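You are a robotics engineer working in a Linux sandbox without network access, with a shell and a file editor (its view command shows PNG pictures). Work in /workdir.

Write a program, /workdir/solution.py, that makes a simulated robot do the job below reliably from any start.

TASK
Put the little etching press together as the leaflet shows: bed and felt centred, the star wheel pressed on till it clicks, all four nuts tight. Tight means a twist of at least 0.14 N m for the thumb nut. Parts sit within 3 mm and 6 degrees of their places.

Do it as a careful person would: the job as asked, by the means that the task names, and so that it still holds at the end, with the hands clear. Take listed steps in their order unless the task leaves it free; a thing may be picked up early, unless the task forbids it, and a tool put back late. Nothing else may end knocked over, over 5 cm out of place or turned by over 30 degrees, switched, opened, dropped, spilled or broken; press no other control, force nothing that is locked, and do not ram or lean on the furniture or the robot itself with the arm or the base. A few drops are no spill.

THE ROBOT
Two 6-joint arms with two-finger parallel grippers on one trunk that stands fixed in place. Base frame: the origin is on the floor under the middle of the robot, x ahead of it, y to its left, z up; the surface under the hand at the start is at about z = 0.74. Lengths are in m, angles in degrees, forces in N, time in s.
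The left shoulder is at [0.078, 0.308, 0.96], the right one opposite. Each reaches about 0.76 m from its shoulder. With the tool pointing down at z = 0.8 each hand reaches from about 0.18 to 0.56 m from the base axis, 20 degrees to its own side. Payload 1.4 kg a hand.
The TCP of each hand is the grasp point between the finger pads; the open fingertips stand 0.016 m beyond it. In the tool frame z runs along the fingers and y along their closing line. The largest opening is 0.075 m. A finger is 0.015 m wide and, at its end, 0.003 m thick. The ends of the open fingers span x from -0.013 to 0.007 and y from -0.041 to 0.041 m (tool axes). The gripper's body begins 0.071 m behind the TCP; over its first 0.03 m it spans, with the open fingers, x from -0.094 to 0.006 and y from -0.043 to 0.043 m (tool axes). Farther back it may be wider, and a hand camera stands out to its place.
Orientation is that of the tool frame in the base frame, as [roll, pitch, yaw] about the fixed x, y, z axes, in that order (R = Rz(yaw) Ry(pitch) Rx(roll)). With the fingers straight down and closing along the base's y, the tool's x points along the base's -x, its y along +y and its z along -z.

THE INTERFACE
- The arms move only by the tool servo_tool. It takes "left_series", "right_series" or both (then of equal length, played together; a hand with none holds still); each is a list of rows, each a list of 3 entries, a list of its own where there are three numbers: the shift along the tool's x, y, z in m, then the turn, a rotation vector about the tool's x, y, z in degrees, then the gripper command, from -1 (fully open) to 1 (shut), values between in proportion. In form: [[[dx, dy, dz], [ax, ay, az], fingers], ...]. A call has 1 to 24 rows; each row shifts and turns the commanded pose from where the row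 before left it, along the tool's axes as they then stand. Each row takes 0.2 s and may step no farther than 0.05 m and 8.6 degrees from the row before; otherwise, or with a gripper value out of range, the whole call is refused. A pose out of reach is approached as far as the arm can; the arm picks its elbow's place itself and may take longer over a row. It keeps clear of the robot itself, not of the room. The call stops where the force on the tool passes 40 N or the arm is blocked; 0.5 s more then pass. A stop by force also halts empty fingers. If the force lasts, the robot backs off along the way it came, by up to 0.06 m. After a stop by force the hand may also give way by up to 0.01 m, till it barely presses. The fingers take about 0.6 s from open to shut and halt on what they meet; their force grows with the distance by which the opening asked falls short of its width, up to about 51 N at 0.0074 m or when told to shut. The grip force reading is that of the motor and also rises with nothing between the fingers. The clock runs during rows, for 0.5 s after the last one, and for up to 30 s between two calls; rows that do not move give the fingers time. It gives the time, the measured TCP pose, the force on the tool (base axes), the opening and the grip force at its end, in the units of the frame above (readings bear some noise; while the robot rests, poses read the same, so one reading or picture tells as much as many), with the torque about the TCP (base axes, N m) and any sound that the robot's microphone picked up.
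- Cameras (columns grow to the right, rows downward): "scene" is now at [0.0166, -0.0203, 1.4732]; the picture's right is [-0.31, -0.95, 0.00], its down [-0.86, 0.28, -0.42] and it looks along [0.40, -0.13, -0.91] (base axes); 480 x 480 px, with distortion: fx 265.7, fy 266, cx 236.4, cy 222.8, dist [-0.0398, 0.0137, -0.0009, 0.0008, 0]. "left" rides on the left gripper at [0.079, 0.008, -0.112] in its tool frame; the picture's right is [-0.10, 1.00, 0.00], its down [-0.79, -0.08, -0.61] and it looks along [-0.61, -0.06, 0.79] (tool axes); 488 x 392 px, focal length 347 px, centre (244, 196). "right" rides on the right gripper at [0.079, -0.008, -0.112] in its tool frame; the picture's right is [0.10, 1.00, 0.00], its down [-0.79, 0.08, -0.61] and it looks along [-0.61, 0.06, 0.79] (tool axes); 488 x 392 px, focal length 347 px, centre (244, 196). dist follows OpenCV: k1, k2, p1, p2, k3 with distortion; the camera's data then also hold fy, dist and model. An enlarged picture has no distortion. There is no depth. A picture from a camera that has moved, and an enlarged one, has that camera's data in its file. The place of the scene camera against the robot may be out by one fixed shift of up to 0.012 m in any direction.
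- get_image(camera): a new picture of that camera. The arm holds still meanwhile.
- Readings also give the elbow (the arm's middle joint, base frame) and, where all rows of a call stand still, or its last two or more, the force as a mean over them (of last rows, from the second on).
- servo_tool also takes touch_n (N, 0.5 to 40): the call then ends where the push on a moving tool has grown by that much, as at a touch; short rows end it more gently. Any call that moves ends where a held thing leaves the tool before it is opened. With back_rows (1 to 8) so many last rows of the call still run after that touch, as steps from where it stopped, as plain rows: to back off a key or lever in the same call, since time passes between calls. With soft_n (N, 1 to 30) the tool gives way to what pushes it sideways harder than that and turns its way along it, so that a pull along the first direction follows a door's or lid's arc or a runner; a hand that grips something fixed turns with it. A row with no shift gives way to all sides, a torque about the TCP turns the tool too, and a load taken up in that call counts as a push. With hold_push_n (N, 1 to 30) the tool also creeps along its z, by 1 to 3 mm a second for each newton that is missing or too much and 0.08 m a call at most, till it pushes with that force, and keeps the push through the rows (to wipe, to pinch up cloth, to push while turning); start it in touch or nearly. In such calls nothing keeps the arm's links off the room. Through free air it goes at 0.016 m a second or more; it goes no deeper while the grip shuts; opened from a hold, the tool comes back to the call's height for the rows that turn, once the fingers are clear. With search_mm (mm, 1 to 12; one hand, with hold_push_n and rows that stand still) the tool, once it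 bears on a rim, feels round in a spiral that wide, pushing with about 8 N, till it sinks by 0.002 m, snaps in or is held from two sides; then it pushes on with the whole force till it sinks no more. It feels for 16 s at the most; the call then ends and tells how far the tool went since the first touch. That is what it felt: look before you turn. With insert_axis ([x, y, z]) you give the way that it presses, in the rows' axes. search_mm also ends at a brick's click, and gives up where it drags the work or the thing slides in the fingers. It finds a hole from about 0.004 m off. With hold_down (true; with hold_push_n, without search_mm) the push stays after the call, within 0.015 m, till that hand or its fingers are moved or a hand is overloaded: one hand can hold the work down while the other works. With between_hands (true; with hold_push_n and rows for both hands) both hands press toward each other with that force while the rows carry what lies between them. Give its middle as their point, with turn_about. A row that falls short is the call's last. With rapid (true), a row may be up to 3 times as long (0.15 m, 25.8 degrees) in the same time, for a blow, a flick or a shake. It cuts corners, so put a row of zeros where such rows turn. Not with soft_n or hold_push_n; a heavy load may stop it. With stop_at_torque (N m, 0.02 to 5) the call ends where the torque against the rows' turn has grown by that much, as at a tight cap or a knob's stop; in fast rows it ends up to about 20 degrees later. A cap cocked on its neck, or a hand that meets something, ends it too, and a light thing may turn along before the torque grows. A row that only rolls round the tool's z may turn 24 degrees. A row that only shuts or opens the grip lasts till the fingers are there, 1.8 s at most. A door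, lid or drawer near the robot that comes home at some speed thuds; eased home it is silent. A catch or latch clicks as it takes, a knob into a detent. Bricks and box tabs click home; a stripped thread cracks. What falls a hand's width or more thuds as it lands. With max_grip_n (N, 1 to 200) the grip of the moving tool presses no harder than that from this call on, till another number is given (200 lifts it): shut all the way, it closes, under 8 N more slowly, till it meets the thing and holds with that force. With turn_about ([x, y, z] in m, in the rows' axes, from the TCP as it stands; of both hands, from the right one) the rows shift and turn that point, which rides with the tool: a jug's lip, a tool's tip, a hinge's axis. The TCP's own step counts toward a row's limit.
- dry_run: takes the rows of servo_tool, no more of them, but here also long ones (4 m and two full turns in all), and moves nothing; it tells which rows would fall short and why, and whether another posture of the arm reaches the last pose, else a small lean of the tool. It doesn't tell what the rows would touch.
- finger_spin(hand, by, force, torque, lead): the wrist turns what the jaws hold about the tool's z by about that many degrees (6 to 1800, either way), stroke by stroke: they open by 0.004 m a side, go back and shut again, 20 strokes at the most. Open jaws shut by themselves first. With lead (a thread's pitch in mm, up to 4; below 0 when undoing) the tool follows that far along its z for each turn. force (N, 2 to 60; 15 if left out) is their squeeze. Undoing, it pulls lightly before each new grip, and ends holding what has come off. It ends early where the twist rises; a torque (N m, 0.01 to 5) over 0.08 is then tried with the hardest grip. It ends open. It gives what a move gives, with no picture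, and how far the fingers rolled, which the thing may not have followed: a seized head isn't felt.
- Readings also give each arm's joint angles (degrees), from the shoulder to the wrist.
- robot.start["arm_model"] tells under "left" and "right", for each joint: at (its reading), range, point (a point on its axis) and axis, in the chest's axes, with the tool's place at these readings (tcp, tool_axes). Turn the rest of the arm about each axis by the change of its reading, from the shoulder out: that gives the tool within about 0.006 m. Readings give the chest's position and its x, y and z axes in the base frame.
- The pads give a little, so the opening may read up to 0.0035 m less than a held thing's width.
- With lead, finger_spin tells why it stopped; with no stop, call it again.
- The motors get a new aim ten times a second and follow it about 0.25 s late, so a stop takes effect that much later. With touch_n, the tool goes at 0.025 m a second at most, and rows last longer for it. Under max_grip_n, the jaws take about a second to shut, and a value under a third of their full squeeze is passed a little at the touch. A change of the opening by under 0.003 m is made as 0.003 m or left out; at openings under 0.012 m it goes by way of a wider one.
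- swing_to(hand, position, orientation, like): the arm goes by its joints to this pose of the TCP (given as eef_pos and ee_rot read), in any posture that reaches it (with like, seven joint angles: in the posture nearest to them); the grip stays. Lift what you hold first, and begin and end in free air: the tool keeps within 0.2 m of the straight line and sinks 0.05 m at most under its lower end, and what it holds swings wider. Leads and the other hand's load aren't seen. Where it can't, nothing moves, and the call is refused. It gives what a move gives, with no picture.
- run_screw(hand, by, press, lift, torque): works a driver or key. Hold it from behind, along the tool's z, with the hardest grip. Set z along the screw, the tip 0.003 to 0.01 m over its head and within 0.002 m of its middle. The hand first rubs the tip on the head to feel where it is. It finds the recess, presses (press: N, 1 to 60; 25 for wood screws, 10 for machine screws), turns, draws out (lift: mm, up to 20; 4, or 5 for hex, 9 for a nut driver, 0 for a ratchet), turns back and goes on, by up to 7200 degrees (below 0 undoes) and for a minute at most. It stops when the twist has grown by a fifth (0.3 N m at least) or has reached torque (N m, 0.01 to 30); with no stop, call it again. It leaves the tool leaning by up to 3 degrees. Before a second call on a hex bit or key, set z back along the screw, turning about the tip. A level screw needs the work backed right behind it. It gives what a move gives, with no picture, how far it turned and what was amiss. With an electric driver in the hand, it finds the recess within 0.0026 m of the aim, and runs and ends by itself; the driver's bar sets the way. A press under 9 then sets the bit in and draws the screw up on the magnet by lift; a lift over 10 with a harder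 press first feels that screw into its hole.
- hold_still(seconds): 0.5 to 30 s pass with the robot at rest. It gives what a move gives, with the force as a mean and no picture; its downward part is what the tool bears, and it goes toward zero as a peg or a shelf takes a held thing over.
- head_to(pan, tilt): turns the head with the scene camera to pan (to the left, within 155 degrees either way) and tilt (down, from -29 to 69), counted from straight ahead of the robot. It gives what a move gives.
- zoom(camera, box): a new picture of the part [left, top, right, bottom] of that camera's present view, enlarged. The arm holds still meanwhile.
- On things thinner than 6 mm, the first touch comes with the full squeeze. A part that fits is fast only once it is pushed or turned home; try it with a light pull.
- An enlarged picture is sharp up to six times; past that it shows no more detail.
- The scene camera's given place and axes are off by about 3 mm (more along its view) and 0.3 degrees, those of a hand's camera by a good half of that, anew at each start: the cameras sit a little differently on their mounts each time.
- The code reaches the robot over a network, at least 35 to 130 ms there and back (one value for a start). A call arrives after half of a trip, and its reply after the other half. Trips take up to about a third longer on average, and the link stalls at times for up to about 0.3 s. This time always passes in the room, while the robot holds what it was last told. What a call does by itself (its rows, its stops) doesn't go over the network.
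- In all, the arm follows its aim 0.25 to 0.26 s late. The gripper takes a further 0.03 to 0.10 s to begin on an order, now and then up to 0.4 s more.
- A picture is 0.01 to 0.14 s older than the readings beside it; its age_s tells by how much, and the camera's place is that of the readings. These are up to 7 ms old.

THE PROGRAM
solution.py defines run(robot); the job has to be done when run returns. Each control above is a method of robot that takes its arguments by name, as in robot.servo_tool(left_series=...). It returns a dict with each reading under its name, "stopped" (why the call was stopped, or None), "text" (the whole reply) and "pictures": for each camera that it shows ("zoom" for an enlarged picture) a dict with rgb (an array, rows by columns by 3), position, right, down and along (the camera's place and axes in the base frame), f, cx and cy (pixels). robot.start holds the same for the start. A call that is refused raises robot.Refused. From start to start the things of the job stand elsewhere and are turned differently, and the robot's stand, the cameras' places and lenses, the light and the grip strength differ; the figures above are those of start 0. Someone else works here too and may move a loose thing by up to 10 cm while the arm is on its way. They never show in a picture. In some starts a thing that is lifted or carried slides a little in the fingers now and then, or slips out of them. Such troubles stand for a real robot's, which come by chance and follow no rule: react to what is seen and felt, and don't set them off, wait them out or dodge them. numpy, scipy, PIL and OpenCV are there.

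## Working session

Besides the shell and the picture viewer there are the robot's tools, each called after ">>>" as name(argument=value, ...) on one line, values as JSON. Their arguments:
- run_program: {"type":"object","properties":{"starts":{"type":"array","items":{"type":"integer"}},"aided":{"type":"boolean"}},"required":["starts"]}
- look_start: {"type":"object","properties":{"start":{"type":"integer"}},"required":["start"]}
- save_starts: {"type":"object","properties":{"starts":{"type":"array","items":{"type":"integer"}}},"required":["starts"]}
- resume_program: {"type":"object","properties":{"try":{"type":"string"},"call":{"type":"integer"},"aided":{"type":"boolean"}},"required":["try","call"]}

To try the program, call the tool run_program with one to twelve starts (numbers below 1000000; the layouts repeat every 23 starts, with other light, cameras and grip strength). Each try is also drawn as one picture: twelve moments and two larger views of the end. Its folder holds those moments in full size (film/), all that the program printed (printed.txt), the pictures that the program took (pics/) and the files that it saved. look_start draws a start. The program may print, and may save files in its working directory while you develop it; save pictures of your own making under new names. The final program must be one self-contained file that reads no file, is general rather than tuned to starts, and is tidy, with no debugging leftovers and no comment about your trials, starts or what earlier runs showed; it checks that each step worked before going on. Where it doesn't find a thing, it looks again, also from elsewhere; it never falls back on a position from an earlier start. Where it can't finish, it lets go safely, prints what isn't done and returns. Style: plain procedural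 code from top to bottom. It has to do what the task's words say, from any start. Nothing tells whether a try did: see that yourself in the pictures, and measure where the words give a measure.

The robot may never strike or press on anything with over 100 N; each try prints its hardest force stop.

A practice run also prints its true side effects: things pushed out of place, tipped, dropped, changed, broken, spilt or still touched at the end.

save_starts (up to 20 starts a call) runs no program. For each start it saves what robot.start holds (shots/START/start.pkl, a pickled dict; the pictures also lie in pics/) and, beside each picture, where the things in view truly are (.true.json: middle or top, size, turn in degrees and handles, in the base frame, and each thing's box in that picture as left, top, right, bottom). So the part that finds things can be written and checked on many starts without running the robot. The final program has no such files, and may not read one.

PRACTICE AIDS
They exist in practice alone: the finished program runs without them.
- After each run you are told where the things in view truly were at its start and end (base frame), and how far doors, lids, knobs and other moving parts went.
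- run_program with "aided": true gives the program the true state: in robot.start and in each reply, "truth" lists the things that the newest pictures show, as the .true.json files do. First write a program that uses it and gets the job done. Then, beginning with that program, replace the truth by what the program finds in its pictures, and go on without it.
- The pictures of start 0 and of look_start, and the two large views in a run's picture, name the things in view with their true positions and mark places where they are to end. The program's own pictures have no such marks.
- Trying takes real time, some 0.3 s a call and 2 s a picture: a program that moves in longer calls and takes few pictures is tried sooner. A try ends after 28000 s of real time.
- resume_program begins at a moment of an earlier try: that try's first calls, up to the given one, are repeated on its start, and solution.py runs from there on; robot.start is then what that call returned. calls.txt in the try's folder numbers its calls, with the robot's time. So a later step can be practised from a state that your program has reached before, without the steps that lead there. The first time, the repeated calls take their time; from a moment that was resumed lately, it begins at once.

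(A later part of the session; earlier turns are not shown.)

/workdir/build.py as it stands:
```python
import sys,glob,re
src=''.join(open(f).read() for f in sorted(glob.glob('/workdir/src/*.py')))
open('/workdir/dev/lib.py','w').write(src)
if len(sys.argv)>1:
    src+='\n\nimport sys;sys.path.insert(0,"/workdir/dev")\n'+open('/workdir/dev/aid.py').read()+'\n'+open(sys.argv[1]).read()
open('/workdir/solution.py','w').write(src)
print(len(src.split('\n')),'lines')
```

```bash
cd /workdir; ls; wc -l src/*; cat dev/x_go.py; cat dev/aid.py | head -80; ls dev/until.txt dev/resume.txt
```

```text
L.sh
S.sh
build.py
dev
ed.py
lint.py
mon.sh
mont.py
pics
runs
shots
solution.py
src
src_033
src_037
src_038
src_040
start0
   214 src/10_geometry.py
   116 src/20_parts.py
    66 src/30_arm.py
   185 src/40_filter.py
   261 src/50_vision.py
   379 src/55_find.py
   330 src/60_motion.py
   204 src/65_survey.py
   257 src/70_grasp.py
   205 src/72_stance.py
   298 src/75_skills.py
   155 src/80_base.py
   289 src/85_seat.py
   265 src/87_fasten.py
    64 src/90_job.py
  3288 total
import traceback,resource
_adv=advance
def advance(kind):
    if os.path.exists('/workdir/dev/until.txt') and kind in open('/workdir/dev/until.txt').read().split():
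        log('UNTIL');sys.stdout.flush();raise SystemExit
    _adv(kind);save(kind)
_screw=screw
def screw(n,d):
    log('screw',n,d);_screw(n,d);save('screw')
_fh=free_hands
def free_hands():
    save('trouble?');_fh()
_T=Trouble.__init__
def _init(s,*a):
    _T(s,*a)
    if 'look from' not in a[0]: log('TROUBLE',*a,[f.name for f in traceback.extract_stack()[-5:-1]])
Trouble.__init__=_init
_attempt=attempt
def attempt(step,*a,**k):
    def f(*a):
        try: step(*a)
        except Trouble: raise
        except Exception: log('EXCEPTION');traceback.print_exc(limit=-4,file=sys.stdout);raise
    return _attempt(f,*a,**k)
_gr=get_ready
def get_ready():
    if getattr(world,'calls0',0): return
    _gr();log(world.red,[spot(b.T) for b in world.boards],[p.kind for p in missing()]);save()
_wake,_lp,_pb=wake,list_parts,place_base
def wake(robot):
    if not restore(robot): _wake(Spy(robot));_lp()
def list_parts(): pass
def place_base():
    if not mounted(): _pb()
_run=run
def run(robot):
    _run(robot);save('end')
    log('END',[(q.kind,seat_miss(q,SEATS[q.kind][q.number]).round(1)[:3].tolist()) for q in mounted()])
    log(f'cpu {time.process_time():.0f} rss {resource.getrusage(0).ru_maxrss/1e3:.0f}')
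import pickle,time,os,sys
np.set_printoptions(precision=2,suppress=True,linewidth=200)
NAMES={'press base':'base','side cheek':'cheek','guide roller':'guide','long drive roller':'drive','star wheel':'wheel','press bed':'bed','press felt':'felt','black top roller':'top','pressure block':'block','bridge bar':'bridge','thumb nut':'nut'}
def draw(view,shape,T,things=(),k=1.0,img=None,col=(255,0,255)):
    if img is None: img=cv2.resize(view.rgb,None,fx=k,fy=k,interpolation=cv2.INTER_CUBIC)
    for u,v in edge_samples(shape,T,view,where(view.camera),things).uv*k-0.5: cv2.circle(img,(int(u*16),int(v*16)),8,col,-1,cv2.LINE_AA,4)
    return img
def sheet(ims,f,cols=2):
    h=max(i.shape[0] for i in ims);w=max(i.shape[1] for i in ims);M=np.zeros((h*((len(ims)+cols-1)//cols),w*cols,3),np.uint8)
    for k,i in enumerate(ims): M[k//cols*h:k//cols*h+i.shape[0],k%cols*w:k%cols*w+i.shape[1]]=i
    cv2.imwrite(f,M[...,::-1])

# ---- development logging
world.shots=[];world.calls=0
def log(*a):
    print(f"[{world.calls} t{world.now:.0f}]",*a,flush=True)
world.now=0;world.truth={}
class Spy:
    def __init__(s,r): s.r=r;s.start=r.start;s.Refused=r.Refused
    def __getattr__(s,n):
        def f(**k):
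            if world.calls>3300: print('CAP');sys.stdout.flush();raise SystemExit
            r=getattr(s.r,n)(**k);world.calls+=1;world.now=r.get('time',world.now)
            for t in r.get('truth') or []: world.truth[t['name'],t.get('id',tuple(np.round(t['centre'],2)))]=t
            if r.get('truth'): world.newest=r['truth']
            if r.get('stopped'): log('  STOP',n,r['stopped'].split('; the commanded')[0].replace('the force on the tool changed by as much as was asked','touch'))
            keys=('right joints allow','left joints allow','time:','left_','right_','chest','head pan','stopped')
            extra=[l for l in r['text'].split('\n') if l.strip() and not l.startswith(keys)]
            if n!='zoom' and extra: log('  TEXT',n,' | '.join(extra)[:400])
            return r
        return f
def snap(view,name,parts=None,k=None):
    img=None;k=k or 1.0
    img=cv2.resize(view.rgb,None,fx=k,fy=k,interpolation=cv2.INTER_CUBIC)
    for p in parts or [p for p in world.parts if p.found]:
        if (apply(inverse(where(view.camera))@where(p),p.shape.corners)[:,2]>20).all(): draw(view,p.shape,where(p),screens(p,view),k,img)
    cv2.putText(img,name,(4,16),0,.55,(255,255,0),2)
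    cv2.imwrite(f'v_{world.calls:04d}_{name.replace(" ","_")}.jpg',img[...,::-1],[1,88])
def off_truth(p):
    c=spot(where(p),(p.shape.low+p.shape.high)/2);ts=[t for t in getattr(world,'newest',[]) if NAMES.get(t['name'])==p.kind]
    if not ts: return ''
    return min((c-np.array(t['centre'])*1000 for t in ts),key=norm).round(1)
if 'sight' in globals() and __name__!='off' and 'lib' not in sys.modules:
    _sight=sight
    def sight(part,view,*a,**k):
        before=where(part);ok=_sight(part,view,*a,**k);f=part.last
        log('   see',view.camera.name,part.kind,ok,f'{f.score:.2f} n{f.amount:.0f}',f's{f.surprise:.1f} {f.step.round(1)}' if f.score else '',off_truth(part))
        return ok
    _look=look
    def look(camera,parts,*a,**k):
        r=_look(camera,parts,*a,**k);snap(world.view,camera.name+' '+parts[-1].kind,parts);return r
    _slide=slide
    def slide(arm,goal,*a,**k):
        r=_slide(arm,goal,*a,**k);log('   slide',arm.name,'miss',between(arm.tool,goal).round(1),'F',arm.force);return r

class Pk(pickle.Pickler):
    def persistent_id(s,o):
        if o is Record: return 'R'
        if isinstance(o,Spy): return 'robot'
        if o is getattr(world,'view',0) or o is getattr(world,'overview',0): return 'none'
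        for k,v in SHAPES.items():
            if o is v: return k
    def reducer_override(s,o):
        if isinstance(o,Record): return (Record,(),o.__dict__)
        return NotImplemented
class Up(pickle.Unpickler):
    def persistent_load(s,k): return Record if k=='R' else None if k in('robot','none') else SHAPES[k]
def save(name=''):
    with open(f'ck_{world.calls:04d}.pkl','wb') as f: Pk(f).dump(world.__dict__)
    log('checkpoint',name)
def restore(robot):
    if not os.path.exists('/workdir/dev/resume.txt') or robot.start['time']==0: return False
    t,n=open('/workdir/dev/resume.txt').read().split()
    world.__dict__.update(Up(open(f'/workdir/runs/{t}/ck_{int(n):04d}.pkl','rb')).load());world.robot=Spy(robot);world.calls0=world.calls
    for p in world.parts: p.dead_ends=[]
    log('restored',robot.start['time']);return True
def traced(name,show=None):
    f=globals()[name]
    def g(*a,**k):
        t0=time.process_time();r=f(*a,**k)ls: cannot access 'dev/until.txt': No such file or directory
ls: cannot access 'dev/resume.txt': No such file or directory
```

```bash
cd /workdir; cat src/90*; cat S.sh L.sh
```

```text
# ---------------------------------------------------------------- the job

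def free_hands():
    """Put down what the hands hold, and take them out of the way."""
    for arm in world.arms:
        if room_along(arm, true_joints(arm)[None])[0] < 12:
            withdraw(arm)
        if arm.load:
            stow(arm)
        park(arm)


def attempt(step, *arguments, tries=6):
    """Run a step, and after each trouble free the hands and run it again; False if it never gets through."""
    for count in range(tries):
        try:
            if count:
                free_hands()
            step(*arguments)
            return True
        except Exception as trouble:
            print('Trouble:', trouble)
    return False


def set_down(arm):
    """Lower a load that finds no better place until it bears on something, and leave it there."""
    feel_toward(arm, lifted(arm.tool, TABLE - apply(where(arm.load), arm.load.shape.corners)[:, 2].min()), 4)
    let_go(arm, None)
    withdraw(arm)


def undone():
    """What is not done, in words."""
    left = [f'a {kind} is not in its place' for kind in SEATS if open_seats(kind)]
    left += ['the wheel has not clicked'] * (not world.clicked)
    left += [f'the {kind} is not in the middle' for kind, off in zip(LAYERS, off_centre()) if norm(off) > 3]
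    return left + ['a nut is not tight' for nut in parts_of('nut') if not nut.tight]


def fasten():
    """Bring the nuts down in stages, so that the bridges stay level, and tighten each of them twice over."""
    for level in (3.0, 1.7, 0.4, None, None):
        for number in range(len(RODS)):
            attempt(screw, number, level)
        if level == 3.0:
            attempt(centre_bed, 1.6, tries=3)
    attempt(centre_bed, 2.4, tries=2)


def run(robot):
    wake(robot)
    list_parts()
    if attempt(get_ready, tries=3):
        attempt(place_base, tries=4)
        if all(attempt(mount, kind) for kind in SEATS):
            fasten()
    if not attempt(free_hands, tries=3):
        for arm in world.arms:
            if arm.load:
                attempt(set_down, arm, tries=1)
    print('Not done: ' + '; '.join(undone()) if undone() else 'The press is put together.')
#!/bin/bash
# compact story of a run
grep -E "^\[" runs/$1_start$2/printed.txt | grep -vE "^\S+ \S+    (slide|see)|\] (measure|arrive|checkpoint|line_up|stroke|together|press |register|END)|stops so far|STOP servo_tool stopped in row [0-9]+ \(\w+ hand\): (touch|the torque)|${3:-XXXX}" | sed -E 's/\[\x27.*\x27\]$//; s/array//; s/servo_tool //; s/ +/ /g' | cut -c1-${W:-130}
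#!/bin/bash
# L.sh run start [pattern-to-drop]
grep -vE "^\S+ \S+    (slide|see)|^  |^Traceback|^<run_path>|${3:-XXXX}" runs/$1_start$2/printed.txt | cut -c1-${W:-165}
```

```bash
cd /workdir; python3 build.py dev/x_go.py; rm -rf src_041; cp -r src src_041
```

```text
3435 lines
```

>>> run_program(starts=[72,88,85,60,66,44])

```text
start 72: the program ran to its end; ended at 2910 s after 1568 calls; force stops 5, the hardest at 67 N; side effects: none; picture: runs/042_start72/film.png
truly, at the start (base frame, m): press base middle [0.511, 0.103, 0.817], turned -76.0 degrees; side cheek middle [0.655, 0.42, 0.805], turned -90.0 degrees; pressure block middle [0.507, 0.426, 0.763], turned -23.0 degrees; bridge bar middle [0.575, 0.42, 0.762], turned -90.0 degrees; guide roller middle [0.5, 0.33, 0.756], turned -90.0 degrees; side cheek middle [0.655, 0.31, 0.805], turned -90.0 degrees; pressure block middle [0.36, 0.406, 0.751], turned -105.0 degrees; bridge bar middle [0.575, 0.31, 0.762], turned -90.0 degrees; guide roller middle [0.5, 0.278, 0.756], turned -90.0 degrees; long drive roller middle [0.464, -0.073, 0.764], turned -92.0 degrees; black top roller middle [0.474, -0.135, 0.764], turned -92.0 degrees; press bed middle [0.646, -0.157, 0.762], turned -92.0 degrees; press felt middle [0.563, -0.185, 0.759], turned -92.0 degrees; star wheel middle [0.452, -0.222, 0.765], turned -47.0 degrees; thumb nut middle [0.484, 0.494, 0.751], turned 176.0 degrees; thumb nut middle [0.38, 0.492, 0.752], turned -126.0 degrees
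truly, at the end (base frame, m): press base middle [0.444, 0.101, 0.817], turned -121.0 degrees; side cheek middle [0.411, 0.121, 0.812], turned -121.0 degrees; pressure block middle [0.478, 0.082, 0.862], turned -121.0 degrees; bridge bar middle [0.476, 0.082, 0.881], turned -121.0 degrees; guide roller middle [0.404, 0.034, 0.806], turned -121.0 degrees; side cheek middle [0.477, 0.082, 0.812], turned -121.0 degrees; pressure block middle [0.411, 0.121, 0.862], turned -121.0 degrees; bridge bar middle [0.411, 0.121, 0.881], turned -121.0 degrees; guide roller middle [0.485, 0.168, 0.806], turned -121.0 degrees; long drive roller middle [0.436, 0.107, 0.798], turned -121.0 degrees; black top roller middle [0.444, 0.102, 0.842], turned -121.0 degrees; press bed middle [0.446, 0.102, 0.818], turned -122.0 degrees; press felt middle [0.445, 0.101, 0.825], turned 58.0 degrees; star wheel middle [0.382, 0.139, 0.798], turned 59.0 degrees; thumb nut middle [0.491, 0.106, 0.895], turned 119.0 degrees; thumb nut middle [0.426, 0.145, 0.895], turned -151.0 degrees
] F [ 0.3  1.  -1.9]
[1562 t2891] checkpoint screw
[1563 t2896]   TEXT servo_tool stops so far: 5, the hardest at 67 N
[1564 t2898]   TEXT servo_tool stops so far: 5, the hardest at 67 N
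[1565 t2898]    see scene base True 0.71 n655 s2.1 [-3.  -1.5  3.4 -0.   0.1 -0.3] 
[1565 t2898]    see scene cheek True 0.80 n242 s1.3 [ 0.3 -0.4 -0.8 -0.1  0.  -0. ] 
[1565 t2898]    see scene cheek True 0.81 n111 s0.6 [ 2.2  0.5 -3.1  0.1  0.  -0. ] 
[1565 t2898]    see scene bridge True 0.78 n138 s1.6 [ 0.3 -0.4 -0.4  0.2 -0.3 -0.2] 
[1565 t2898]    see scene bridge True 0.79 n138 s2.4 [ 1.4  0.3 -1.8  0.5 -0.5 -0.3] 
[1565 t2898]    see scene felt True 0.73 n191 s1.9 [-3.9 -1.1  5.3  0.7 -0.1  0.1] 
[1565 t2898]    see scene drive False 0.46 n16 s0.5 [-1.8 -0.3  3.2  0.   0.  -0. ] 
[1565 t2898]    see scene bed True 0.84 n247 s2.1 [ 0.5 -0.2 -1.2  0.5 -0.   0.1] 
[1565 t2898] measure True bed miss [ 1.3 -1.1  0.  -0.2 -0.1  0.7] in hand  
[1566 t2904]   TEXT servo_tool stops so far: 5, the hardest at 67 N
[1567 t2904]    see left base True 0.69 n642 s1.8 [-1.1  1.3 -0.4  0.   0.1  0.3] 
[1567 t2904]    see left cheek True 0.80 n296 s1.8 [ 0.  -0.4 -0.  -0.1  0.1  0. ] 
[1567 t2904]    see left cheek True 0.81 n27 s1.3 [ 1.7 -1.  -1.4  0.   0.  -0. ] 
[1567 t2904]    see left bridge True 0.77 n85 s2.8 [ 1.1 -1.   0.5  0.1 -0.2 -0. ] 
[1567 t2904]    see left bridge True 0.82 n113 s1.3 [ 0.7  0.   0.5  2.4 -0.6 -0. ] 
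[1567 t2904]    see left felt True 0.81 n141 s2.2 [ 0.2  0.7 -0.2 -0.3 -0.3 -0.1] 
[1567 t2904]    see left drive True 0.57 n35 s2.3 [-1.7  0.7  2.   0.   0.   0.1] 
[1567 t2904]    see left bed True 0.81 n241 s0.4 [ 0.4  0.1 -0.7  0.5  0.9  0.1] 
[1567 t2904] measure True bed miss [ 1.6 -1.2  0.5  0.8 -0.1  0.7] in hand  
[1568 t2910]   TEXT servo_tool stops so far: 5, the hardest at 67 N
[1568 t2910] centre [[-1.6, 1.2, 0.0], [0.1, 0.7, 0.0]]
[1568 t2910] checkpoint trouble?
The press is put together.
[1568 t2910] checkpoint end
[1568 t2910] END [('cheek', [0.5, 0.7, -0.1]), ('cheek', [0.6, -0.9, -0.2]), ('bed', [1.6, -1.2, 0.5]), ('bridge', [-0.1, 0.4, 1.1]), ('bridge', [-0.5, 1.1, 0.3]), ('felt', [-0.8, -0.7, 1.1]), ('guide', [0.0, 0.6, 0.0]), ('guide', [-0.0, 0.4, 0.0]), ('drive', [-0.5, 1.6, 0.4]), ('top', [0.1, 0.7, 0.0]), ('wheel', [-0.8, 0.7, -1.2]), ('block', [0.6, 0.5, -0.0]), ('block', [0.5, -0.1, 0.7]), ('nut', [-0.5, 0.8, -1.9]), ('nut', [-0.1, 0.3, -0.7]), ('nut', [-1.6, 1.1, -2.7]), ('nut', [-1.3, 0.8, -1.2])]
[1568 t2910] cpu 244 rss 568

start 88: the program ran to its end; ended at 3512 s after 1976 calls; force stops 0; side effects: none; picture: runs/042_start88/film.png
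truly, at the start (base frame, m): press base middle [0.513, 0.097, 0.817], turned -103.0 degrees; side cheek middle [0.655, 0.42, 0.805], turned -90.0 degrees; pressure block middle [0.524, 0.472, 0.763], turned 38.0 degrees; bridge bar middle [0.575, 0.42, 0.762], turned -90.0 degrees; guide roller middle [0.5, 0.33, 0.756], turned -90.0 degrees; side cheek middle [0.655, 0.31, 0.805], turned -90.0 degrees; pressure block middle [0.47, 0.411, 0.763], turned 118.0 degrees; bridge bar middle [0.575, 0.31, 0.762], turned -90.0 degrees; guide roller middle [0.5, 0.278, 0.756], turned -90.0 degrees; long drive roller middle [0.451, -0.076, 0.764], turned -89.0 degrees; black top roller middle [0.463, -0.137, 0.764], turned -89.0 degrees; press bed middle [0.636, -0.153, 0.762], turned -89.0 degrees; press felt middle [0.554, -0.184, 0.759], turned -89.0 degrees; star wheel middle [0.434, -0.242, 0.765], turned 26.0 degrees; thumb nut middle [0.446, 0.467, 0.756], turned -85.0 degrees; thumb nut middle [0.395, 0.393, 0.756], turned -120.0 degrees
truly, at the end (base frame, m): press base middle [0.464, 0.146, 0.817], turned -166.0 degrees; side cheek middle [0.455, 0.183, 0.812], turned -166.0 degrees; pressure block middle [0.455, 0.184, 0.862], turned 14.0 degrees; bridge bar middle [0.455, 0.183, 0.881], turned 14.0 degrees; guide roller middle [0.54, 0.166, 0.806], turned -166.0 degrees; side cheek middle [0.474, 0.109, 0.812], turned -166.0 degrees; pressure block middle [0.474, 0.109, 0.862], turned -166.0 degrees; bridge bar middle [0.474, 0.109, 0.881], turned -167.0 degrees; guide roller middle [0.389, 0.126, 0.806], turned -166.0 degrees; long drive roller middle [0.462, 0.156, 0.798], turned -166.0 degrees; black top roller middle [0.464, 0.146, 0.843], turned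 14.0 degrees; press bed middle [0.462, 0.147, 0.818], turned -166.0 degrees; press felt middle [0.461, 0.146, 0.825], turned 14.0 degrees; star wheel middle [0.447, 0.217, 0.798], turned -166.0 degrees; thumb nut middle [0.482, 0.189, 0.895], turned 29.0 degrees; thumb nut middle [0.447, 0.102, 0.895], turned -120.0 degrees
ive False 0.00 n0  
[1965 t3484]    see scene bed True 0.78 n75 s2.2 [-1.6 -1.8  3.5  0.   0.  -0.6] 
[1965 t3484] measure True bed miss [-1.1 -0.   0.7 -0.2  0.4  1.5] in hand  
[1966 t3486]    slide left miss [-0.3  0.3 -0.1  0.  -0.  -0. ] F [ 0.5 -2.9  0.3]
[1968 t3491]    slide left miss [-0.3  1.5  1.4  0.5  0.   0.4] F [ 0.6  0.3 -2. ]
[1971 t3498]    see scene base True 0.74 n487 s2.5 [-1.7 -3.   5.4 -0.2  0.2 -1.7] 
[1971 t3498]    see scene cheek True 0.75 n135 s1.2 [-0.9 -0.3  1.8 -0.1  0.   0.3] 
[1971 t3498]    see scene cheek True 0.77 n198 s3.2 [-6.7 -1.5 11.8 -0.1 -0.2 -0.4] 
[1971 t3498]    see scene bridge True 0.84 n93 s2.0 [ 0.8  0.6 -2.2  0.5  0.4  0.3] 
[1971 t3498]    see scene bridge True 0.83 n93 s1.8 [-0.   0.3  0.4 -0.1  0.2 -0.4] 
[1971 t3498]    see scene felt False 0.00 n0  
[1971 t3498]    see scene drive True 0.75 n61 s1.5 [ 0.4  0.5 -1.8 -0.  -0.   0.1] 
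[1971 t3498]    see scene bed True 0.75 n248 s1.1 [  4.4   3.2 -10.6   0.5  -1.7   1.1] 
[1971 t3498] measure True bed miss [-2.4  1.4  1.3 -0.1 -1.4  0.4] in hand  
[1974 t3505]    see left base True 0.73 n179 s2.4 [-1.2  0.6  0.8 -0.1  0.   0.3] 
[1974 t3505]    see left cheek True 0.79 n134 s1.8 [ 1.5  1.  -2.9 -0.1 -0.  -0. ] 
[1974 t3505]    see left cheek True 0.81 n138 s1.8 [ 0.6  0.2 -1.1 -0.1  0.1  0.2] 
[1974 t3505]    see left bridge True 0.81 n110 s1.6 [-0.5 -0.3  0.8 -0.2  0.3 -0.2] 
[1974 t3505]    see left bridge True 0.79 n115 s2.3 [ 0.7  0.4 -0.6 -0.2  0.2 -0.2] 
[1974 t3505]    see left felt False 0.80 n226 s7.7 [-4.8  0.7  3.1  0.3 -1.4  0.5] 
[1974 t3505]    see left drive False 0.71 n22 s0.9 [ 0.7  0.4 -1.6  0.   0.  -0. ] 
[1974 t3505]    see left bed True 0.78 n136 s2.0 [ 2.4  0.9 -3.7 -0.1  0.4 -0. ] 
[1974 t3505] measure True bed miss [-0.9  1.4  3.3 -0.2 -1.1  0.4] in hand  
[1976 t3512] centre [[0.9, -1.4, 0.0], [-0.7, 1.4, 0.0]]
[1976 t3512] checkpoint trouble?
Not done: a nut is not tight
[1976 t3512] checkpoint end
[1976 t3512] END [('cheek', [0.5, 0.8, -0.1]), ('cheek', [0.9, -0.8, -0.1]), ('bed', [-0.9, 1.4, 3.3]), ('bridge', [1.2, 1.1, 1.4]), ('bridge', [1.2, -0.2, 1.2]), ('felt', [0.7, -1.4, 3.2]), ('guide', [0.0, 0.6, 0.0]), ('guide', [-0.0, 0.4, 0.0]), ('drive', [-0.1, -1.9, -0.4]), ('top', [-0.2, 1.3, 0.0]), ('wheel', [-0.2, -0.1, -0.3]), ('block', [0.5, -0.1, -0.0]), ('block', [0.8, -0.3, 0.0]), ('nut', [-0.3, -0.4, -2.1]), ('nut', [-0.3, 0.2, -0.4]), ('nut', [-0.2, -0.4, -1.7]), ('nut', [-0.2, 0.2, -0.1])]
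[1976 t3512] cpu 229 rss 551

start 85: the program ran to its end; ended at 3349 s after 1810 calls; force stops 0; side effects: none; picture: runs/042_start85/film.png
truly, at the start (base frame, m): press base middle [0.548, 0.049, 0.817], turned 7.0 degrees; side cheek middle [0.705, 0.32, 0.805], turned -90.0 degrees; bridge bar middle [0.606, 0.331, 0.758], turned -85.0 degrees; guide roller middle [0.55, 0.23, 0.756], turned -90.0 degrees; side cheek middle [0.705, 0.21, 0.805], turned -90.0 degrees; pressure block middle [0.513, 0.28, 0.763], turned -79.0 degrees; bridge bar middle [0.625, 0.21, 0.762], turned -90.0 degrees; guide roller middle [0.55, 0.178, 0.756], turned -90.0 degrees; long drive roller middle [0.522, -0.181, 0.764], turned -91.0 degrees; black top roller middle [0.532, -0.243, 0.764], turned -91.0 degrees; press bed middle [0.704, -0.264, 0.762], turned -91.0 degrees; press felt middle [0.621, -0.292, 0.759], turned -91.0 degrees; star wheel middle [0.495, -0.342, 0.765], turned -101.0 degrees; thumb nut middle [0.426, 0.339, 0.752], turned -84.0 degrees; thumb nut middle [0.468, 0.294, 0.756], turned -90.0 degrees; thumb nut middle [0.431, 0.224, 0.749], turned 11.0 degrees
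truly, at the end (base frame, m): press base middle [0.503, 0.031, 0.817], turned 32.0 degrees; side cheek middle [0.483, 0.064, 0.812], turned -148.0 degrees; pressure block middle [0.524, -0.001, 0.862], turned -148.0 degrees; bridge bar middle [0.523, -0.002, 0.881], turned -149.0 degrees; guide roller middle [0.569, 0.072, 0.806], turned -148.0 degrees; side cheek middle [0.524, -0.002, 0.812], turned -148.0 degrees; pressure block middle [0.483, 0.064, 0.862], turned 32.0 degrees; bridge bar middle [0.483, 0.064, 0.881], turned 32.0 degrees; guide roller middle [0.436, -0.01, 0.806], turned -148.0 degrees; long drive roller middle [0.509, 0.023, 0.798], turned 32.0 degrees; black top roller middle [0.503, 0.03, 0.842], turned 32.0 degrees; press bed middle [0.503, 0.031, 0.818], turned 31.0 degrees; press felt middle [0.501, 0.03, 0.825], turned -149.0 degrees; star wheel middle [0.542, -0.031, 0.798], turned -148.0 degrees; thumb nut middle [0.499, -0.016, 0.895], turned -73.0 degrees; thumb nut middle [0.547, 0.013, 0.895], turned 97.0 degrees
 - 23.0 [-0.05 -0.04  0.38] [5.6 2.7 1.4] open 22.6 [ 2.5  2.5  1.8  0.6 -1.3  3. ] h 3.28
[1799 t3319] stroke 3 - 31.0 [-0.02 -0.06  0.3 ] [ 0.4 -0.6 -1. ] open 22.9 [ 2.3  2.1  1.4  0.5 -1.   2.2] h 3.28
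[1802 t3323]    slide right miss [-2.2 -1.8  1.3 -0.3  0.3  0.1] F [-1.3 -0.8 -1.9]
[1802 t3323] checkpoint screw
[1805 t3333]    see scene base True 0.74 n669 s1.8 [-1.8 -0.2  3.7  0.1  0.1 -0. ] 
[1805 t3333]    see scene cheek True 0.80 n124 s1.9 [ 4.  -0.2 -4.8 -0.1  0.2  0.1] 
[1805 t3333]    see scene cheek True 0.83 n236 s1.6 [ 3.5  0.8 -4.7 -0.1 -0.  -0.1] 
[1805 t3333]    see scene bridge True 0.83 n120 s1.0 [ 1.7  0.3 -2.2 -0.2  0.2  0.2] 
[1805 t3333]    see scene bridge True 0.83 n114 s0.7 [ 2.5 -0.2 -3.  -0.1  0.  -0.1] 
[1805 t3333]    see scene felt True 0.86 n139 s0.2 [-1.5  0.4  1.8  0.3  0.1  0.1] 
[1805 t3333]    see scene drive False 0.73 n32 s3.2 [-21.1  -1.9  32.7   0.1   0.1  -0.2] 
[1805 t3333]    see scene bed True 0.78 n283 s0.8 [ 0.3  0.4  0.  -0.2 -0.  -0.1] 
[1805 t3333] measure True bed miss [-0.2  0.6  0.9 -0.2  0.4  0.3] in hand  
[1808 t3341]    see left base True 0.75 n555 s1.9 [ 0.6  1.4 -0.4  0.2 -0.1 -0.1] 
[1808 t3341]    see left cheek True 0.76 n31 s1.9 [ 0.5 -0.2 -0.1 -0.   0.1  0. ] 
[1808 t3341]    see left cheek True 0.73 n322 s2.1 [-0.6  0.2  0.3  0.   0.1  0. ] 
[1808 t3341]    see left bridge True 0.83 n164 s1.6 [ 0.6 -0.6 -0.8 -0.   0.1  0.2] 
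[1808 t3341]    see left bridge True 0.80 n87 s1.4 [ 1.  -1.7 -1.4 -0.1  0.2  0.1] 
[1808 t3341]    see left felt True 0.85 n150 s0.5 [-0.1  0.   0.4 -0.1  0.  -0. ] 
[1808 t3341]    see left drive True 0.71 n54 s3.0 [-2.   3.6  4.5 -0.  -0.  -0.1] 
[1808 t3341]    see left bed True 0.81 n239 s1.3 [-0.3 -0.2  0.3 -0.1  0.2  0. ] 
[1808 t3341] measure True bed miss [ 0.2  0.6  0.6 -0.2  0.3  0.3] in hand  
[1810 t3349] centre [[-0.2, -0.6, 0.0], [-1.7, 0.0, 0.0]]
[1810 t3349] checkpoint trouble?
The press is put together.
[1810 t3349] checkpoint end
[1810 t3349] END [('cheek', [-0.5, 0.9, -0.1]), ('cheek', [-1.3, 0.1, 0.4]), ('bed', [0.2, 0.6, 0.6]), ('bridge', [-0.8, -0.8, 0.5]), ('bridge', [-0.9, 0.7, 0.7]), ('felt', [1.7, -0.0, 0.5]), ('guide', [-0.0, -1.0, 0.0]), ('guide', [0.0, 0.1, 0.0]), ('drive', [-0.8, 0.3, -1.0]), ('top', [0.3, 0.8, 0.0]), ('wheel', [1.1, 0.3, 1.0]), ('block', [0.2, 0.1, 0.3]), ('block', [0.1, 0.3, 0.2]), ('nut', [0.0, -0.0, -1.3]), ('nut', [0.3, 0.3, -1.1]), ('nut', [0.1, -0.2, -1.6]), ('nut', [1.4, 0.4, -3.2])]
[1810 t3349] cpu 245 rss 455

start 60: the program ran to its end; ended at 3297 s after 1772 calls; force stops 1, the hardest at 42 N; side effects: none; picture: runs/042_start60/film.png
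truly, at the start (base frame, m): press base middle [0.572, -0.06, 0.817], turned -155.0 degrees; side cheek middle [0.655, 0.27, 0.805], turned -90.0 degrees; pressure block middle [0.5, 0.273, 0.763], turned -103.0 degrees; bridge bar middle [0.574, 0.294, 0.761], turned -150.0 degrees; guide roller middle [0.5, 0.18, 0.756], turned -90.0 degrees; side cheek middle [0.655, 0.16, 0.805], turned -90.0 degrees; pressure block middle [0.382, 0.235, 0.754], turned -177.0 degrees; bridge bar middle [0.575, 0.16, 0.762], turned -90.0 degrees; guide roller middle [0.5, 0.128, 0.756], turned -90.0 degrees; long drive roller middle [0.46, -0.234, 0.764], turned -88.0 degrees; black top roller middle [0.473, -0.296, 0.764], turned -88.0 degrees; press bed middle [0.646, -0.308, 0.762], turned -88.0 degrees; press felt middle [0.564, -0.341, 0.759], turned -88.0 degrees; star wheel middle [0.456, -0.384, 0.765], turned -43.0 degrees; thumb nut middle [0.396, 0.294, 0.756], turned -8.0 degrees; thumb nut middle [0.446, 0.227, 0.756], turned -121.0 degrees
truly, at the end (base frame, m): press base middle [0.454, -0.002, 0.817], turned 16.0 degrees; side cheek middle [0.466, -0.039, 0.812], turned -164.0 degrees; pressure block middle [0.466, -0.039, 0.862], turned -164.0 degrees; bridge bar middle [0.466, -0.039, 0.881], turned -164.0 degrees; guide roller middle [0.529, 0.019, 0.806], turned -164.0 degrees; side cheek middle [0.444, 0.036, 0.812], turned -164.0 degrees; pressure block middle [0.445, 0.035, 0.862], turned -164.0 degrees; bridge bar middle [0.444, 0.035, 0.881], turned 16.0 degrees; guide roller middle [0.379, -0.023, 0.806], turned -164.0 degrees; long drive roller middle [0.458, -0.012, 0.798], turned 16.0 degrees; black top roller middle [0.454, -0.002, 0.843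], turned 16.0 degrees; press bed middle [0.454, -0.002, 0.818], turned 14.0 degrees; press felt middle [0.452, -0.002, 0.825], turned -166.0 degrees; star wheel middle [0.476, -0.073, 0.798], turned -164.0 degrees; thumb nut middle [0.471, 0.042, 0.895], turned -44.0 degrees; thumb nut middle [0.417, 0.027, 0.895], turned -149.0 degrees
 TEXT servo_tool stops so far: 1, the hardest at 42 N
[1766 t3280]   TEXT servo_tool stops so far: 1, the hardest at 42 N
[1767 t3280]    see scene base True 0.77 n604 s3.1 [-3.1 -0.   3.   0.  -0.1  0.3] 
[1767 t3280]    see scene cheek True 0.80 n256 s1.6 [-1.8 -0.3  1.7 -0.  -0.  -0. ] 
[1767 t3280]    see scene cheek True 0.76 n119 s1.4 [ 3.7 -0.3 -6.4 -0.  -0.1  0.1] 
[1767 t3280]    see scene bridge True 0.58 n177 s2.4 [-19.4  -2.   28.9   0.1  -0.1   0.2] 
[1767 t3280]    see scene bridge True 0.75 n111 s0.8 [-5.8  0.1  7.9  0.   0.   0. ] 
[1767 t3280]    see scene felt True 0.86 n134 s1.3 [-1.8 -1.  -0.  -0.1  0.  -0.2] 
[1767 t3280]    see scene drive False 0.00 n0  
[1767 t3280]    see scene bed True 0.77 n219 s2.5 [ 4.8 -0.5 -9.   0.1 -0.5 -0.2] 
[1767 t3280] measure True bed miss [ 1.3  0.1 -0.4 -0.5  1.   1.3] in hand  
[1768 t3286]   TEXT servo_tool stops so far: 1, the hardest at 42 N
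[1769 t3288]   TEXT servo_tool stops so far: 1, the hardest at 42 N
[1770 t3288]    see left base True 0.77 n256 s2.4 [0.8 1.1 1.6 0.3 0.  0.4] 
[1770 t3288]    see left cheek True 0.76 n161 s1.8 [-0.  -0.1 -0.6 -0.2  0.   0.1] 
[1770 t3288]    see left cheek True 0.83 n153 s1.5 [ 1.2 -0.4 -1.5 -0.1 -0.  -0.1] 
[1770 t3288]    see left bridge True 0.83 n75 s2.6 [-1.7 -0.3  0.8  0.1 -0.2 -0.3] 
[1770 t3288]    see left bridge True 0.86 n83 s1.7 [ 0.9 -0.4 -0.7  0.  -0.1 -0.3] 
[1770 t3288]    see left felt True 0.84 n216 s2.4 [ 1.2 -0.  -0.1 -0.2 -0.1 -0.4] 
[1770 t3288]    see left drive False 0.00 n0  
[1770 t3288]    see left bed True 0.81 n254 s3.4 [ 3.  -0.4 -3.5 -0.3 -0.2 -0.4] 
[1770 t3288] measure True bed miss [ 1.3  0.6 -0.4 -0.3  1.   1.5] in hand  
[1771 t3294]   TEXT servo_tool stops so far: 1, the hardest at 42 N
[1772 t3297]   TEXT servo_tool stops so far: 1, the hardest at 42 N
[1772 t3297] centre [[-1.3, -0.6, 0.0], [-1.9, 0.1, 0.0]]
[1772 t3297] checkpoint trouble?
The press is put together.
[1772 t3297] checkpoint end
[1772 t3297] END [('cheek', [-0.9, -0.8, -0.1]), ('cheek', [-0.8, 0.9, -0.1]), ('bed', [1.3, 0.6, -0.4]), ('bridge', [-0.9, -0.5, 0.1]), ('bridge', [-0.8, 0.6, 0.3]), ('felt', [1.6, -0.1, 0.6]), ('guide', [0.0, 0.3, 0.0]), ('guide', [-0.0, -0.1, 0.0]), ('drive', [-1.7, 0.3, 1.1]), ('top', [0.2, 0.1, 0.0]), ('wheel', [-0.9, 1.3, 0.9]), ('block', [-0.3, 0.4, 0.3]), ('block', [0.9, 0.1, -0.5]), ('nut', [-0.0, 1.1, -2.0]), ('nut', [0.1, 0.2, -2.1]), ('nut', [0.5, -0.0, -1.6]), ('nut', [0.3, 0.4, -1.2])]
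[1772 t3297] cpu 246 rss 637

start 66: the program ran to its end; ended at 2997 s after 1677 calls; force stops 0; side effects: none; picture: runs/042_start66/film.png
truly, at the start (base frame, m): press base middle [0.531, -0.057, 0.817], turned -128.0 degrees; side cheek middle [0.655, 0.27, 0.805], turned -90.0 degrees; pressure block middle [0.495, 0.3, 0.763], turned -90.0 degrees; bridge bar middle [0.566, 0.294, 0.761], turned -78.0 degrees; guide roller middle [0.5, 0.18, 0.756], turned -90.0 degrees; side cheek middle [0.655, 0.16, 0.805], turned -90.0 degrees; pressure block middle [0.404, 0.207, 0.763], turned 60.0 degrees; bridge bar middle [0.575, 0.16, 0.762], turned -90.0 degrees; guide roller middle [0.5, 0.128, 0.756], turned -90.0 degrees; long drive roller middle [0.468, -0.236, 0.764], turned -90.0 degrees; black top roller middle [0.48, -0.298, 0.764], turned -90.0 degrees; press bed middle [0.652, -0.315, 0.762], turned -90.0 degrees; press felt middle [0.57, -0.345, 0.759], turned -90.0 degrees; star wheel middle [0.46, -0.385, 0.765], turned -45.0 degrees; thumb nut middle [0.377, 0.254, 0.752], turned -91.0 degrees; thumb nut middle [0.457, 0.238, 0.756], turned -83.0 degrees
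truly, at the end (base frame, m): press base middle [0.445, -0.035, 0.817], turned -105.0 degrees; side cheek middle [0.483, -0.044, 0.812], turned -104.0 degrees; pressure block middle [0.483, -0.044, 0.862], turned -104.0 degrees; bridge bar middle [0.483, -0.045, 0.881], turned -105.0 degrees; guide roller middle [0.427, -0.11, 0.806], turned -105.0 degrees; side cheek middle [0.408, -0.025, 0.812], turned -105.0 degrees; pressure block middle [0.409, -0.025, 0.862], turned -105.0 degrees; bridge bar middle [0.408, -0.026, 0.881], turned -105.0 degrees; guide roller middle [0.464, 0.04, 0.806], turned -105.0 degrees; long drive roller middle [0.436, -0.032, 0.798], turned -104.0 degrees; black top roller middle [0.446, -0.034, 0.843], turned -104.0 degrees; press bed middle [0.445, -0.033, 0.818], turned 77.0 degrees; press felt middle [0.446, -0.036, 0.825], turned -103.0 degrees; star wheel middle [0.375, -0.016, 0.798], turned 76.0 degrees; thumb nut middle [0.416, 0.002, 0.895], turned 106.0 degrees; thumb nut middle [0.489, -0.017, 0.895], turned 40.0 degrees
53.0 [-0.03  0.03  0.4 ] [3.3 2.1 2.6] open 22.5 [ 2.4  1.1 -0.8  0.4 -0.3  3.7] h 1.74
[1666 t2969] stroke 3 - 61.0 [-0.06  0.01  0.33] [4.2 2.2 1.5] open 22.9 [ 2.1  0.3 -0.9  0.1 -0.1  3. ] h 1.74
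[1669 t2972]    slide right miss [-1.  -0.7  2.  -0.1  0.2  0.1] F [-0.2 -0.4 -1.5]
[1669 t2972] checkpoint screw
[1672 t2982]    see scene base True 0.74 n584 s1.8 [-0.2  0.7  1.  -0.1  0.1  0.1] 
[1672 t2982]    see scene cheek True 0.77 n98 s3.1 [ 1.7  1.  -1.1  0.   0.1  0.2] 
[1672 t2982]    see scene cheek True 0.71 n220 s2.5 [ 1.2  0.6 -0.5  0.   0.   0.1] 
[1672 t2982]    see scene bridge True 0.84 n137 s2.8 [ 2.2 -0.5 -1.4 -0.2  0.1  0.3] 
[1672 t2982]    see scene bridge True 0.85 n129 s1.5 [ 2.3  0.1 -1.7  2.9  2.  -0.1] 
[1672 t2982]    see scene felt True 0.84 n225 s0.8 [ 1.2  0.4 -0.9 -0.1  0.   0.1] 
[1672 t2982]    see scene drive False 0.62 n9 s0.8 [ 4.9 -0.2 -8.3 -0.  -0.   0. ] 
[1672 t2982]    see scene bed True 0.82 n240 s1.2 [ 0.4 -0.8  0.4 -0.   0.3  0.2] 
[1672 t2982] measure True bed miss [ 1.4 -0.   0.9 -0.5 -0.2 -1.2] in hand  
[1675 t2990]    see right base True 0.74 n158 s1.5 [-0.2 -2.7  1.9 -0.1 -0.1  0.5] 
[1675 t2990]    see right cheek True 0.76 n130 s2.7 [ 0.3  1.7 -2.3 -0.1  0.2 -0.3] 
[1675 t2990]    see right cheek True 0.79 n124 s2.2 [ 0.   1.1 -1.1 -0.1 -0.1 -0.3] 
[1675 t2990]    see right bridge True 0.79 n68 s1.1 [ 0.2  0.4 -0.7 -0.1  0.   0.1] 
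[1675 t2990]    see right bridge True 0.80 n65 s2.9 [-0.5 -2.2  2.  -1.4 -1.1 -0.3] 
[1675 t2990]    see right felt True 0.85 n225 s1.2 [-0.2 -0.2 -0.2  0.1 -0.2 -0.2] 
[1675 t2990]    see right drive True 0.74 n25 s1.1 [ 0.  -0.6  0.6  0.   0.1 -0.1] 
[1675 t2990]    see right bed True 0.81 n193 s2.4 [ 0.3  2.2 -2.3  0.2 -0.  -0.2] 
[1675 t2990] measure True bed miss [ 1.7  0.   0.6 -0.5 -0.3 -1.1] in hand  
[1677 t2997] centre [[-1.7, -0.0, 0.0], [1.5, 0.5, 0.0]]
[1677 t2997] checkpoint trouble?
The press is put together.
[1677 t2997] checkpoint end
[1677 t2997] END [('cheek', [0.5, -1.2, 0.3]), ('cheek', [0.1, 0.0, 0.2]), ('bed', [1.7, 0.0, 0.6]), ('bridge', [-0.7, 0.6, 0.9]), ('bridge', [-0.8, -0.5, 0.1]), ('felt', [-2.3, -0.5, 0.6]), ('guide', [-0.0, -0.5, 0.0]), ('guide', [0.0, -0.1, 0.0]), ('drive', [0.1, -1.5, 0.3]), ('top', [-0.3, 1.3, 0.0]), ('wheel', [-0.1, -0.0, -0.1]), ('block', [0.2, 0.1, 0.4]), ('block', [-0.2, -0.4, 0.1]), ('nut', [-0.9, 0.5, -1.9]), ('nut', [-0.9, 0.1, -1.3]), ('nut', [-0.8, 0.3, -1.5]), ('nut', [-1.0, 0.2, -1.5])]
[1677 t2997] cpu 262 rss 570

start 44: the program ran to its end; ended at 3062 s after 1601 calls; force stops 0; side effects: none; picture: runs/042_start44/film.png
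truly, at the start (base frame, m): press base middle [0.501, -0.048, 0.817], turned -99.0 degrees; side cheek middle [0.605, 0.27, 0.805], turned -90.0 degrees; pressure block middle [0.431, 0.32, 0.763], turned 53.0 degrees; bridge bar middle [0.502, 0.316, 0.757], turned -121.0 degrees; guide roller middle [0.45, 0.18, 0.756], turned -90.0 degrees; side cheek middle [0.605, 0.16, 0.805], turned -90.0 degrees; pressure block middle [0.422, 0.216, 0.763], turned -166.0 degrees; bridge bar middle [0.525, 0.16, 0.762], turned -90.0 degrees; guide roller middle [0.45, 0.128, 0.756], turned -90.0 degrees; long drive roller middle [0.419, -0.236, 0.764], turned -90.0 degrees; black top roller middle [0.43, -0.298, 0.764], turned -90.0 degrees; press bed middle [0.602, -0.315, 0.762], turned -90.0 degrees; press felt middle [0.52, -0.345, 0.759], turned -90.0 degrees; star wheel middle [0.41, -0.385, 0.765], turned -45.0 degrees; thumb nut middle [0.371, 0.14, 0.756], turned -89.0 degrees; thumb nut middle [0.387, 0.321, 0.756], turned 154.0 degrees
truly, at the end (base frame, m): press base middle [0.413, -0.011, 0.817], turned 16.0 degrees; side cheek middle [0.403, 0.026, 0.812], turned -164.0 degrees; pressure block middle [0.404, 0.027, 0.863], turned 16.0 degrees; bridge bar middle [0.424, -0.048, 0.881], turned -164.0 degrees; guide roller middle [0.338, -0.031, 0.806], turned -164.0 degrees; side cheek middle [0.424, -0.048, 0.812], turned -164.0 degrees; pressure block middle [0.424, -0.048, 0.862], turned -164.0 degrees; bridge bar middle [0.403, 0.026, 0.882], turned 16.0 degrees; guide roller middle [0.489, 0.01, 0.806], turned 16.0 degrees; long drive roller middle [0.416, -0.021, 0.798], turned 16.0 degrees; black top roller middle [0.414, -0.012, 0.843], turned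 16.0 degrees; press bed middle [0.413, -0.01, 0.818], turned 15.0 degrees; press felt middle [0.414, -0.011, 0.825], turned -165.0 degrees; star wheel middle [0.433, -0.081, 0.798], turned -164.0 degrees; thumb nut middle [0.451, -0.04, 0.895], turned -73.0 degrees; thumb nut middle [0.376, 0.018, 0.895], turned 31.0 degrees
0.3  1.   0.2  0.   0.8] 
[1589 t3035]    slide right miss [ 0.3  0.2 -0.5  0.1 -0.  -0.3] F [ 2.4  2.1 -0.1]
[1590 t3037] stroke 3 - 8 [-0.02  0.02  0.37] [ 1.7  0.5 -1.4] open 22.4 [ 0.9  0.8 -0.1  0.4 -0.4  3.3] h 1.80
[1593 t3040]    slide right miss [-2.6 -0.9  1.7 -0.2  0.3  0.1] F [ 0.   0.1 -0.9]
[1593 t3040] checkpoint screw
[1596 t3048]    see scene base True 0.74 n610 s2.1 [-3.1 -1.   4.8 -0.   0.  -0. ] 
[1596 t3048]    see scene cheek True 0.82 n163 s1.2 [ 2.3 -0.3 -4.5 -0.  -0.   0.1] 
[1596 t3048]    see scene cheek True 0.75 n111 s2.1 [ 1.5 -0.7 -3.   0.2 -0.1 -0.2] 
[1596 t3048]    see scene bridge True 0.55 n169 s2.7 [-14.1  -0.4  24.6   0.    0.2  -0.2] 
[1596 t3048]    see scene bridge True 0.70 n115 s1.0 [-4.7  0.4  7.6 -0.1 -0.  -0.2] 
[1596 t3048]    see scene felt True 0.84 n188 s2.5 [-3.  -0.3  3.   0.2 -0.6  0.2] 
[1596 t3048]    see scene drive False 0.00 n0  
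[1596 t3048]    see scene bed True 0.80 n202 s1.4 [-0.2  0.3 -0.2 -0.3 -0.1  0. ] 
[1596 t3048] measure True bed miss [ 1.3 -0.8 -0.1  0.2  0.2  0.5] in hand  
[1599 t3055]    see right base True 0.65 n519 s2.3 [-0.3 -0.6 -1.8 -0.2 -0.  -0.1] 
[1599 t3055]    see right cheek True 0.81 n65 s2.0 [-0.3  1.6 -0.8 -0.1 -0.1  0.1] 
[1599 t3055]    see right cheek True 0.76 n361 s1.7 [-0.1  0.1 -0.6  0.   0.1 -0.1] 
[1599 t3055]    see right bridge True 0.82 n90 s1.5 [ 0.3  3.2 -1.3 -0.4 -1.3  1.8] 
[1599 t3055]    see right bridge True 0.82 n121 s1.7 [ 0.2  1.5 -0.4  0.1  0.   0.1] 
[1599 t3055]    see right felt True 0.86 n109 s2.7 [ 1.   0.4  0.3  0.1  0.3 -0.3] 
[1599 t3055]    see right drive False 0.46 n16 s0.6 [ 0.  -0.2  0.3 -0.  -0.   0. ] 
[1599 t3055]    see right bed True 0.80 n196 s1.9 [ 0.3  2.5 -1.6  0.2 -0.1 -0.1] 
[1599 t3055] measure True bed miss [ 1.  -0.9 -0.1  0.1  0.3  0.6] in hand  
[1601 t3062] centre [[-1.0, 0.9, 0.0], [-0.0, -0.1, 0.0]]
[1601 t3062] checkpoint trouble?
The press is put together.
[1601 t3062] checkpoint end
[1601 t3062] END [('cheek', [-0.7, -0.4, -0.1]), ('cheek', [-0.4, 0.3, -0.0]), ('bed', [1.0, -0.9, -0.1]), ('bridge', [-0.5, -0.6, 0.3]), ('bridge', [-0.5, 0.8, 0.3]), ('felt', [0.0, 0.1, 0.1]), ('guide', [0.0, -1.8, -0.0]), ('guide', [-0.0, -0.3, -0.0]), ('drive', [-2.5, -1.1, 2.0]), ('top', [-0.0, 1.6, -0.0]), ('wheel', [2.0, 0.0, -0.1]), ('block', [-0.8, 0.2, -0.1]), ('block', [-0.9, 0.6, -0.3]), ('nut', [0.8, 0.2, -2.1]), ('nut', [-0.0, 0.5, -1.8]), ('nut', [1.9, 2.3, 0.3]), ('nut', [0.5, -0.5, -2.7])]
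[1601 t3062] cpu 246 rss 497
```

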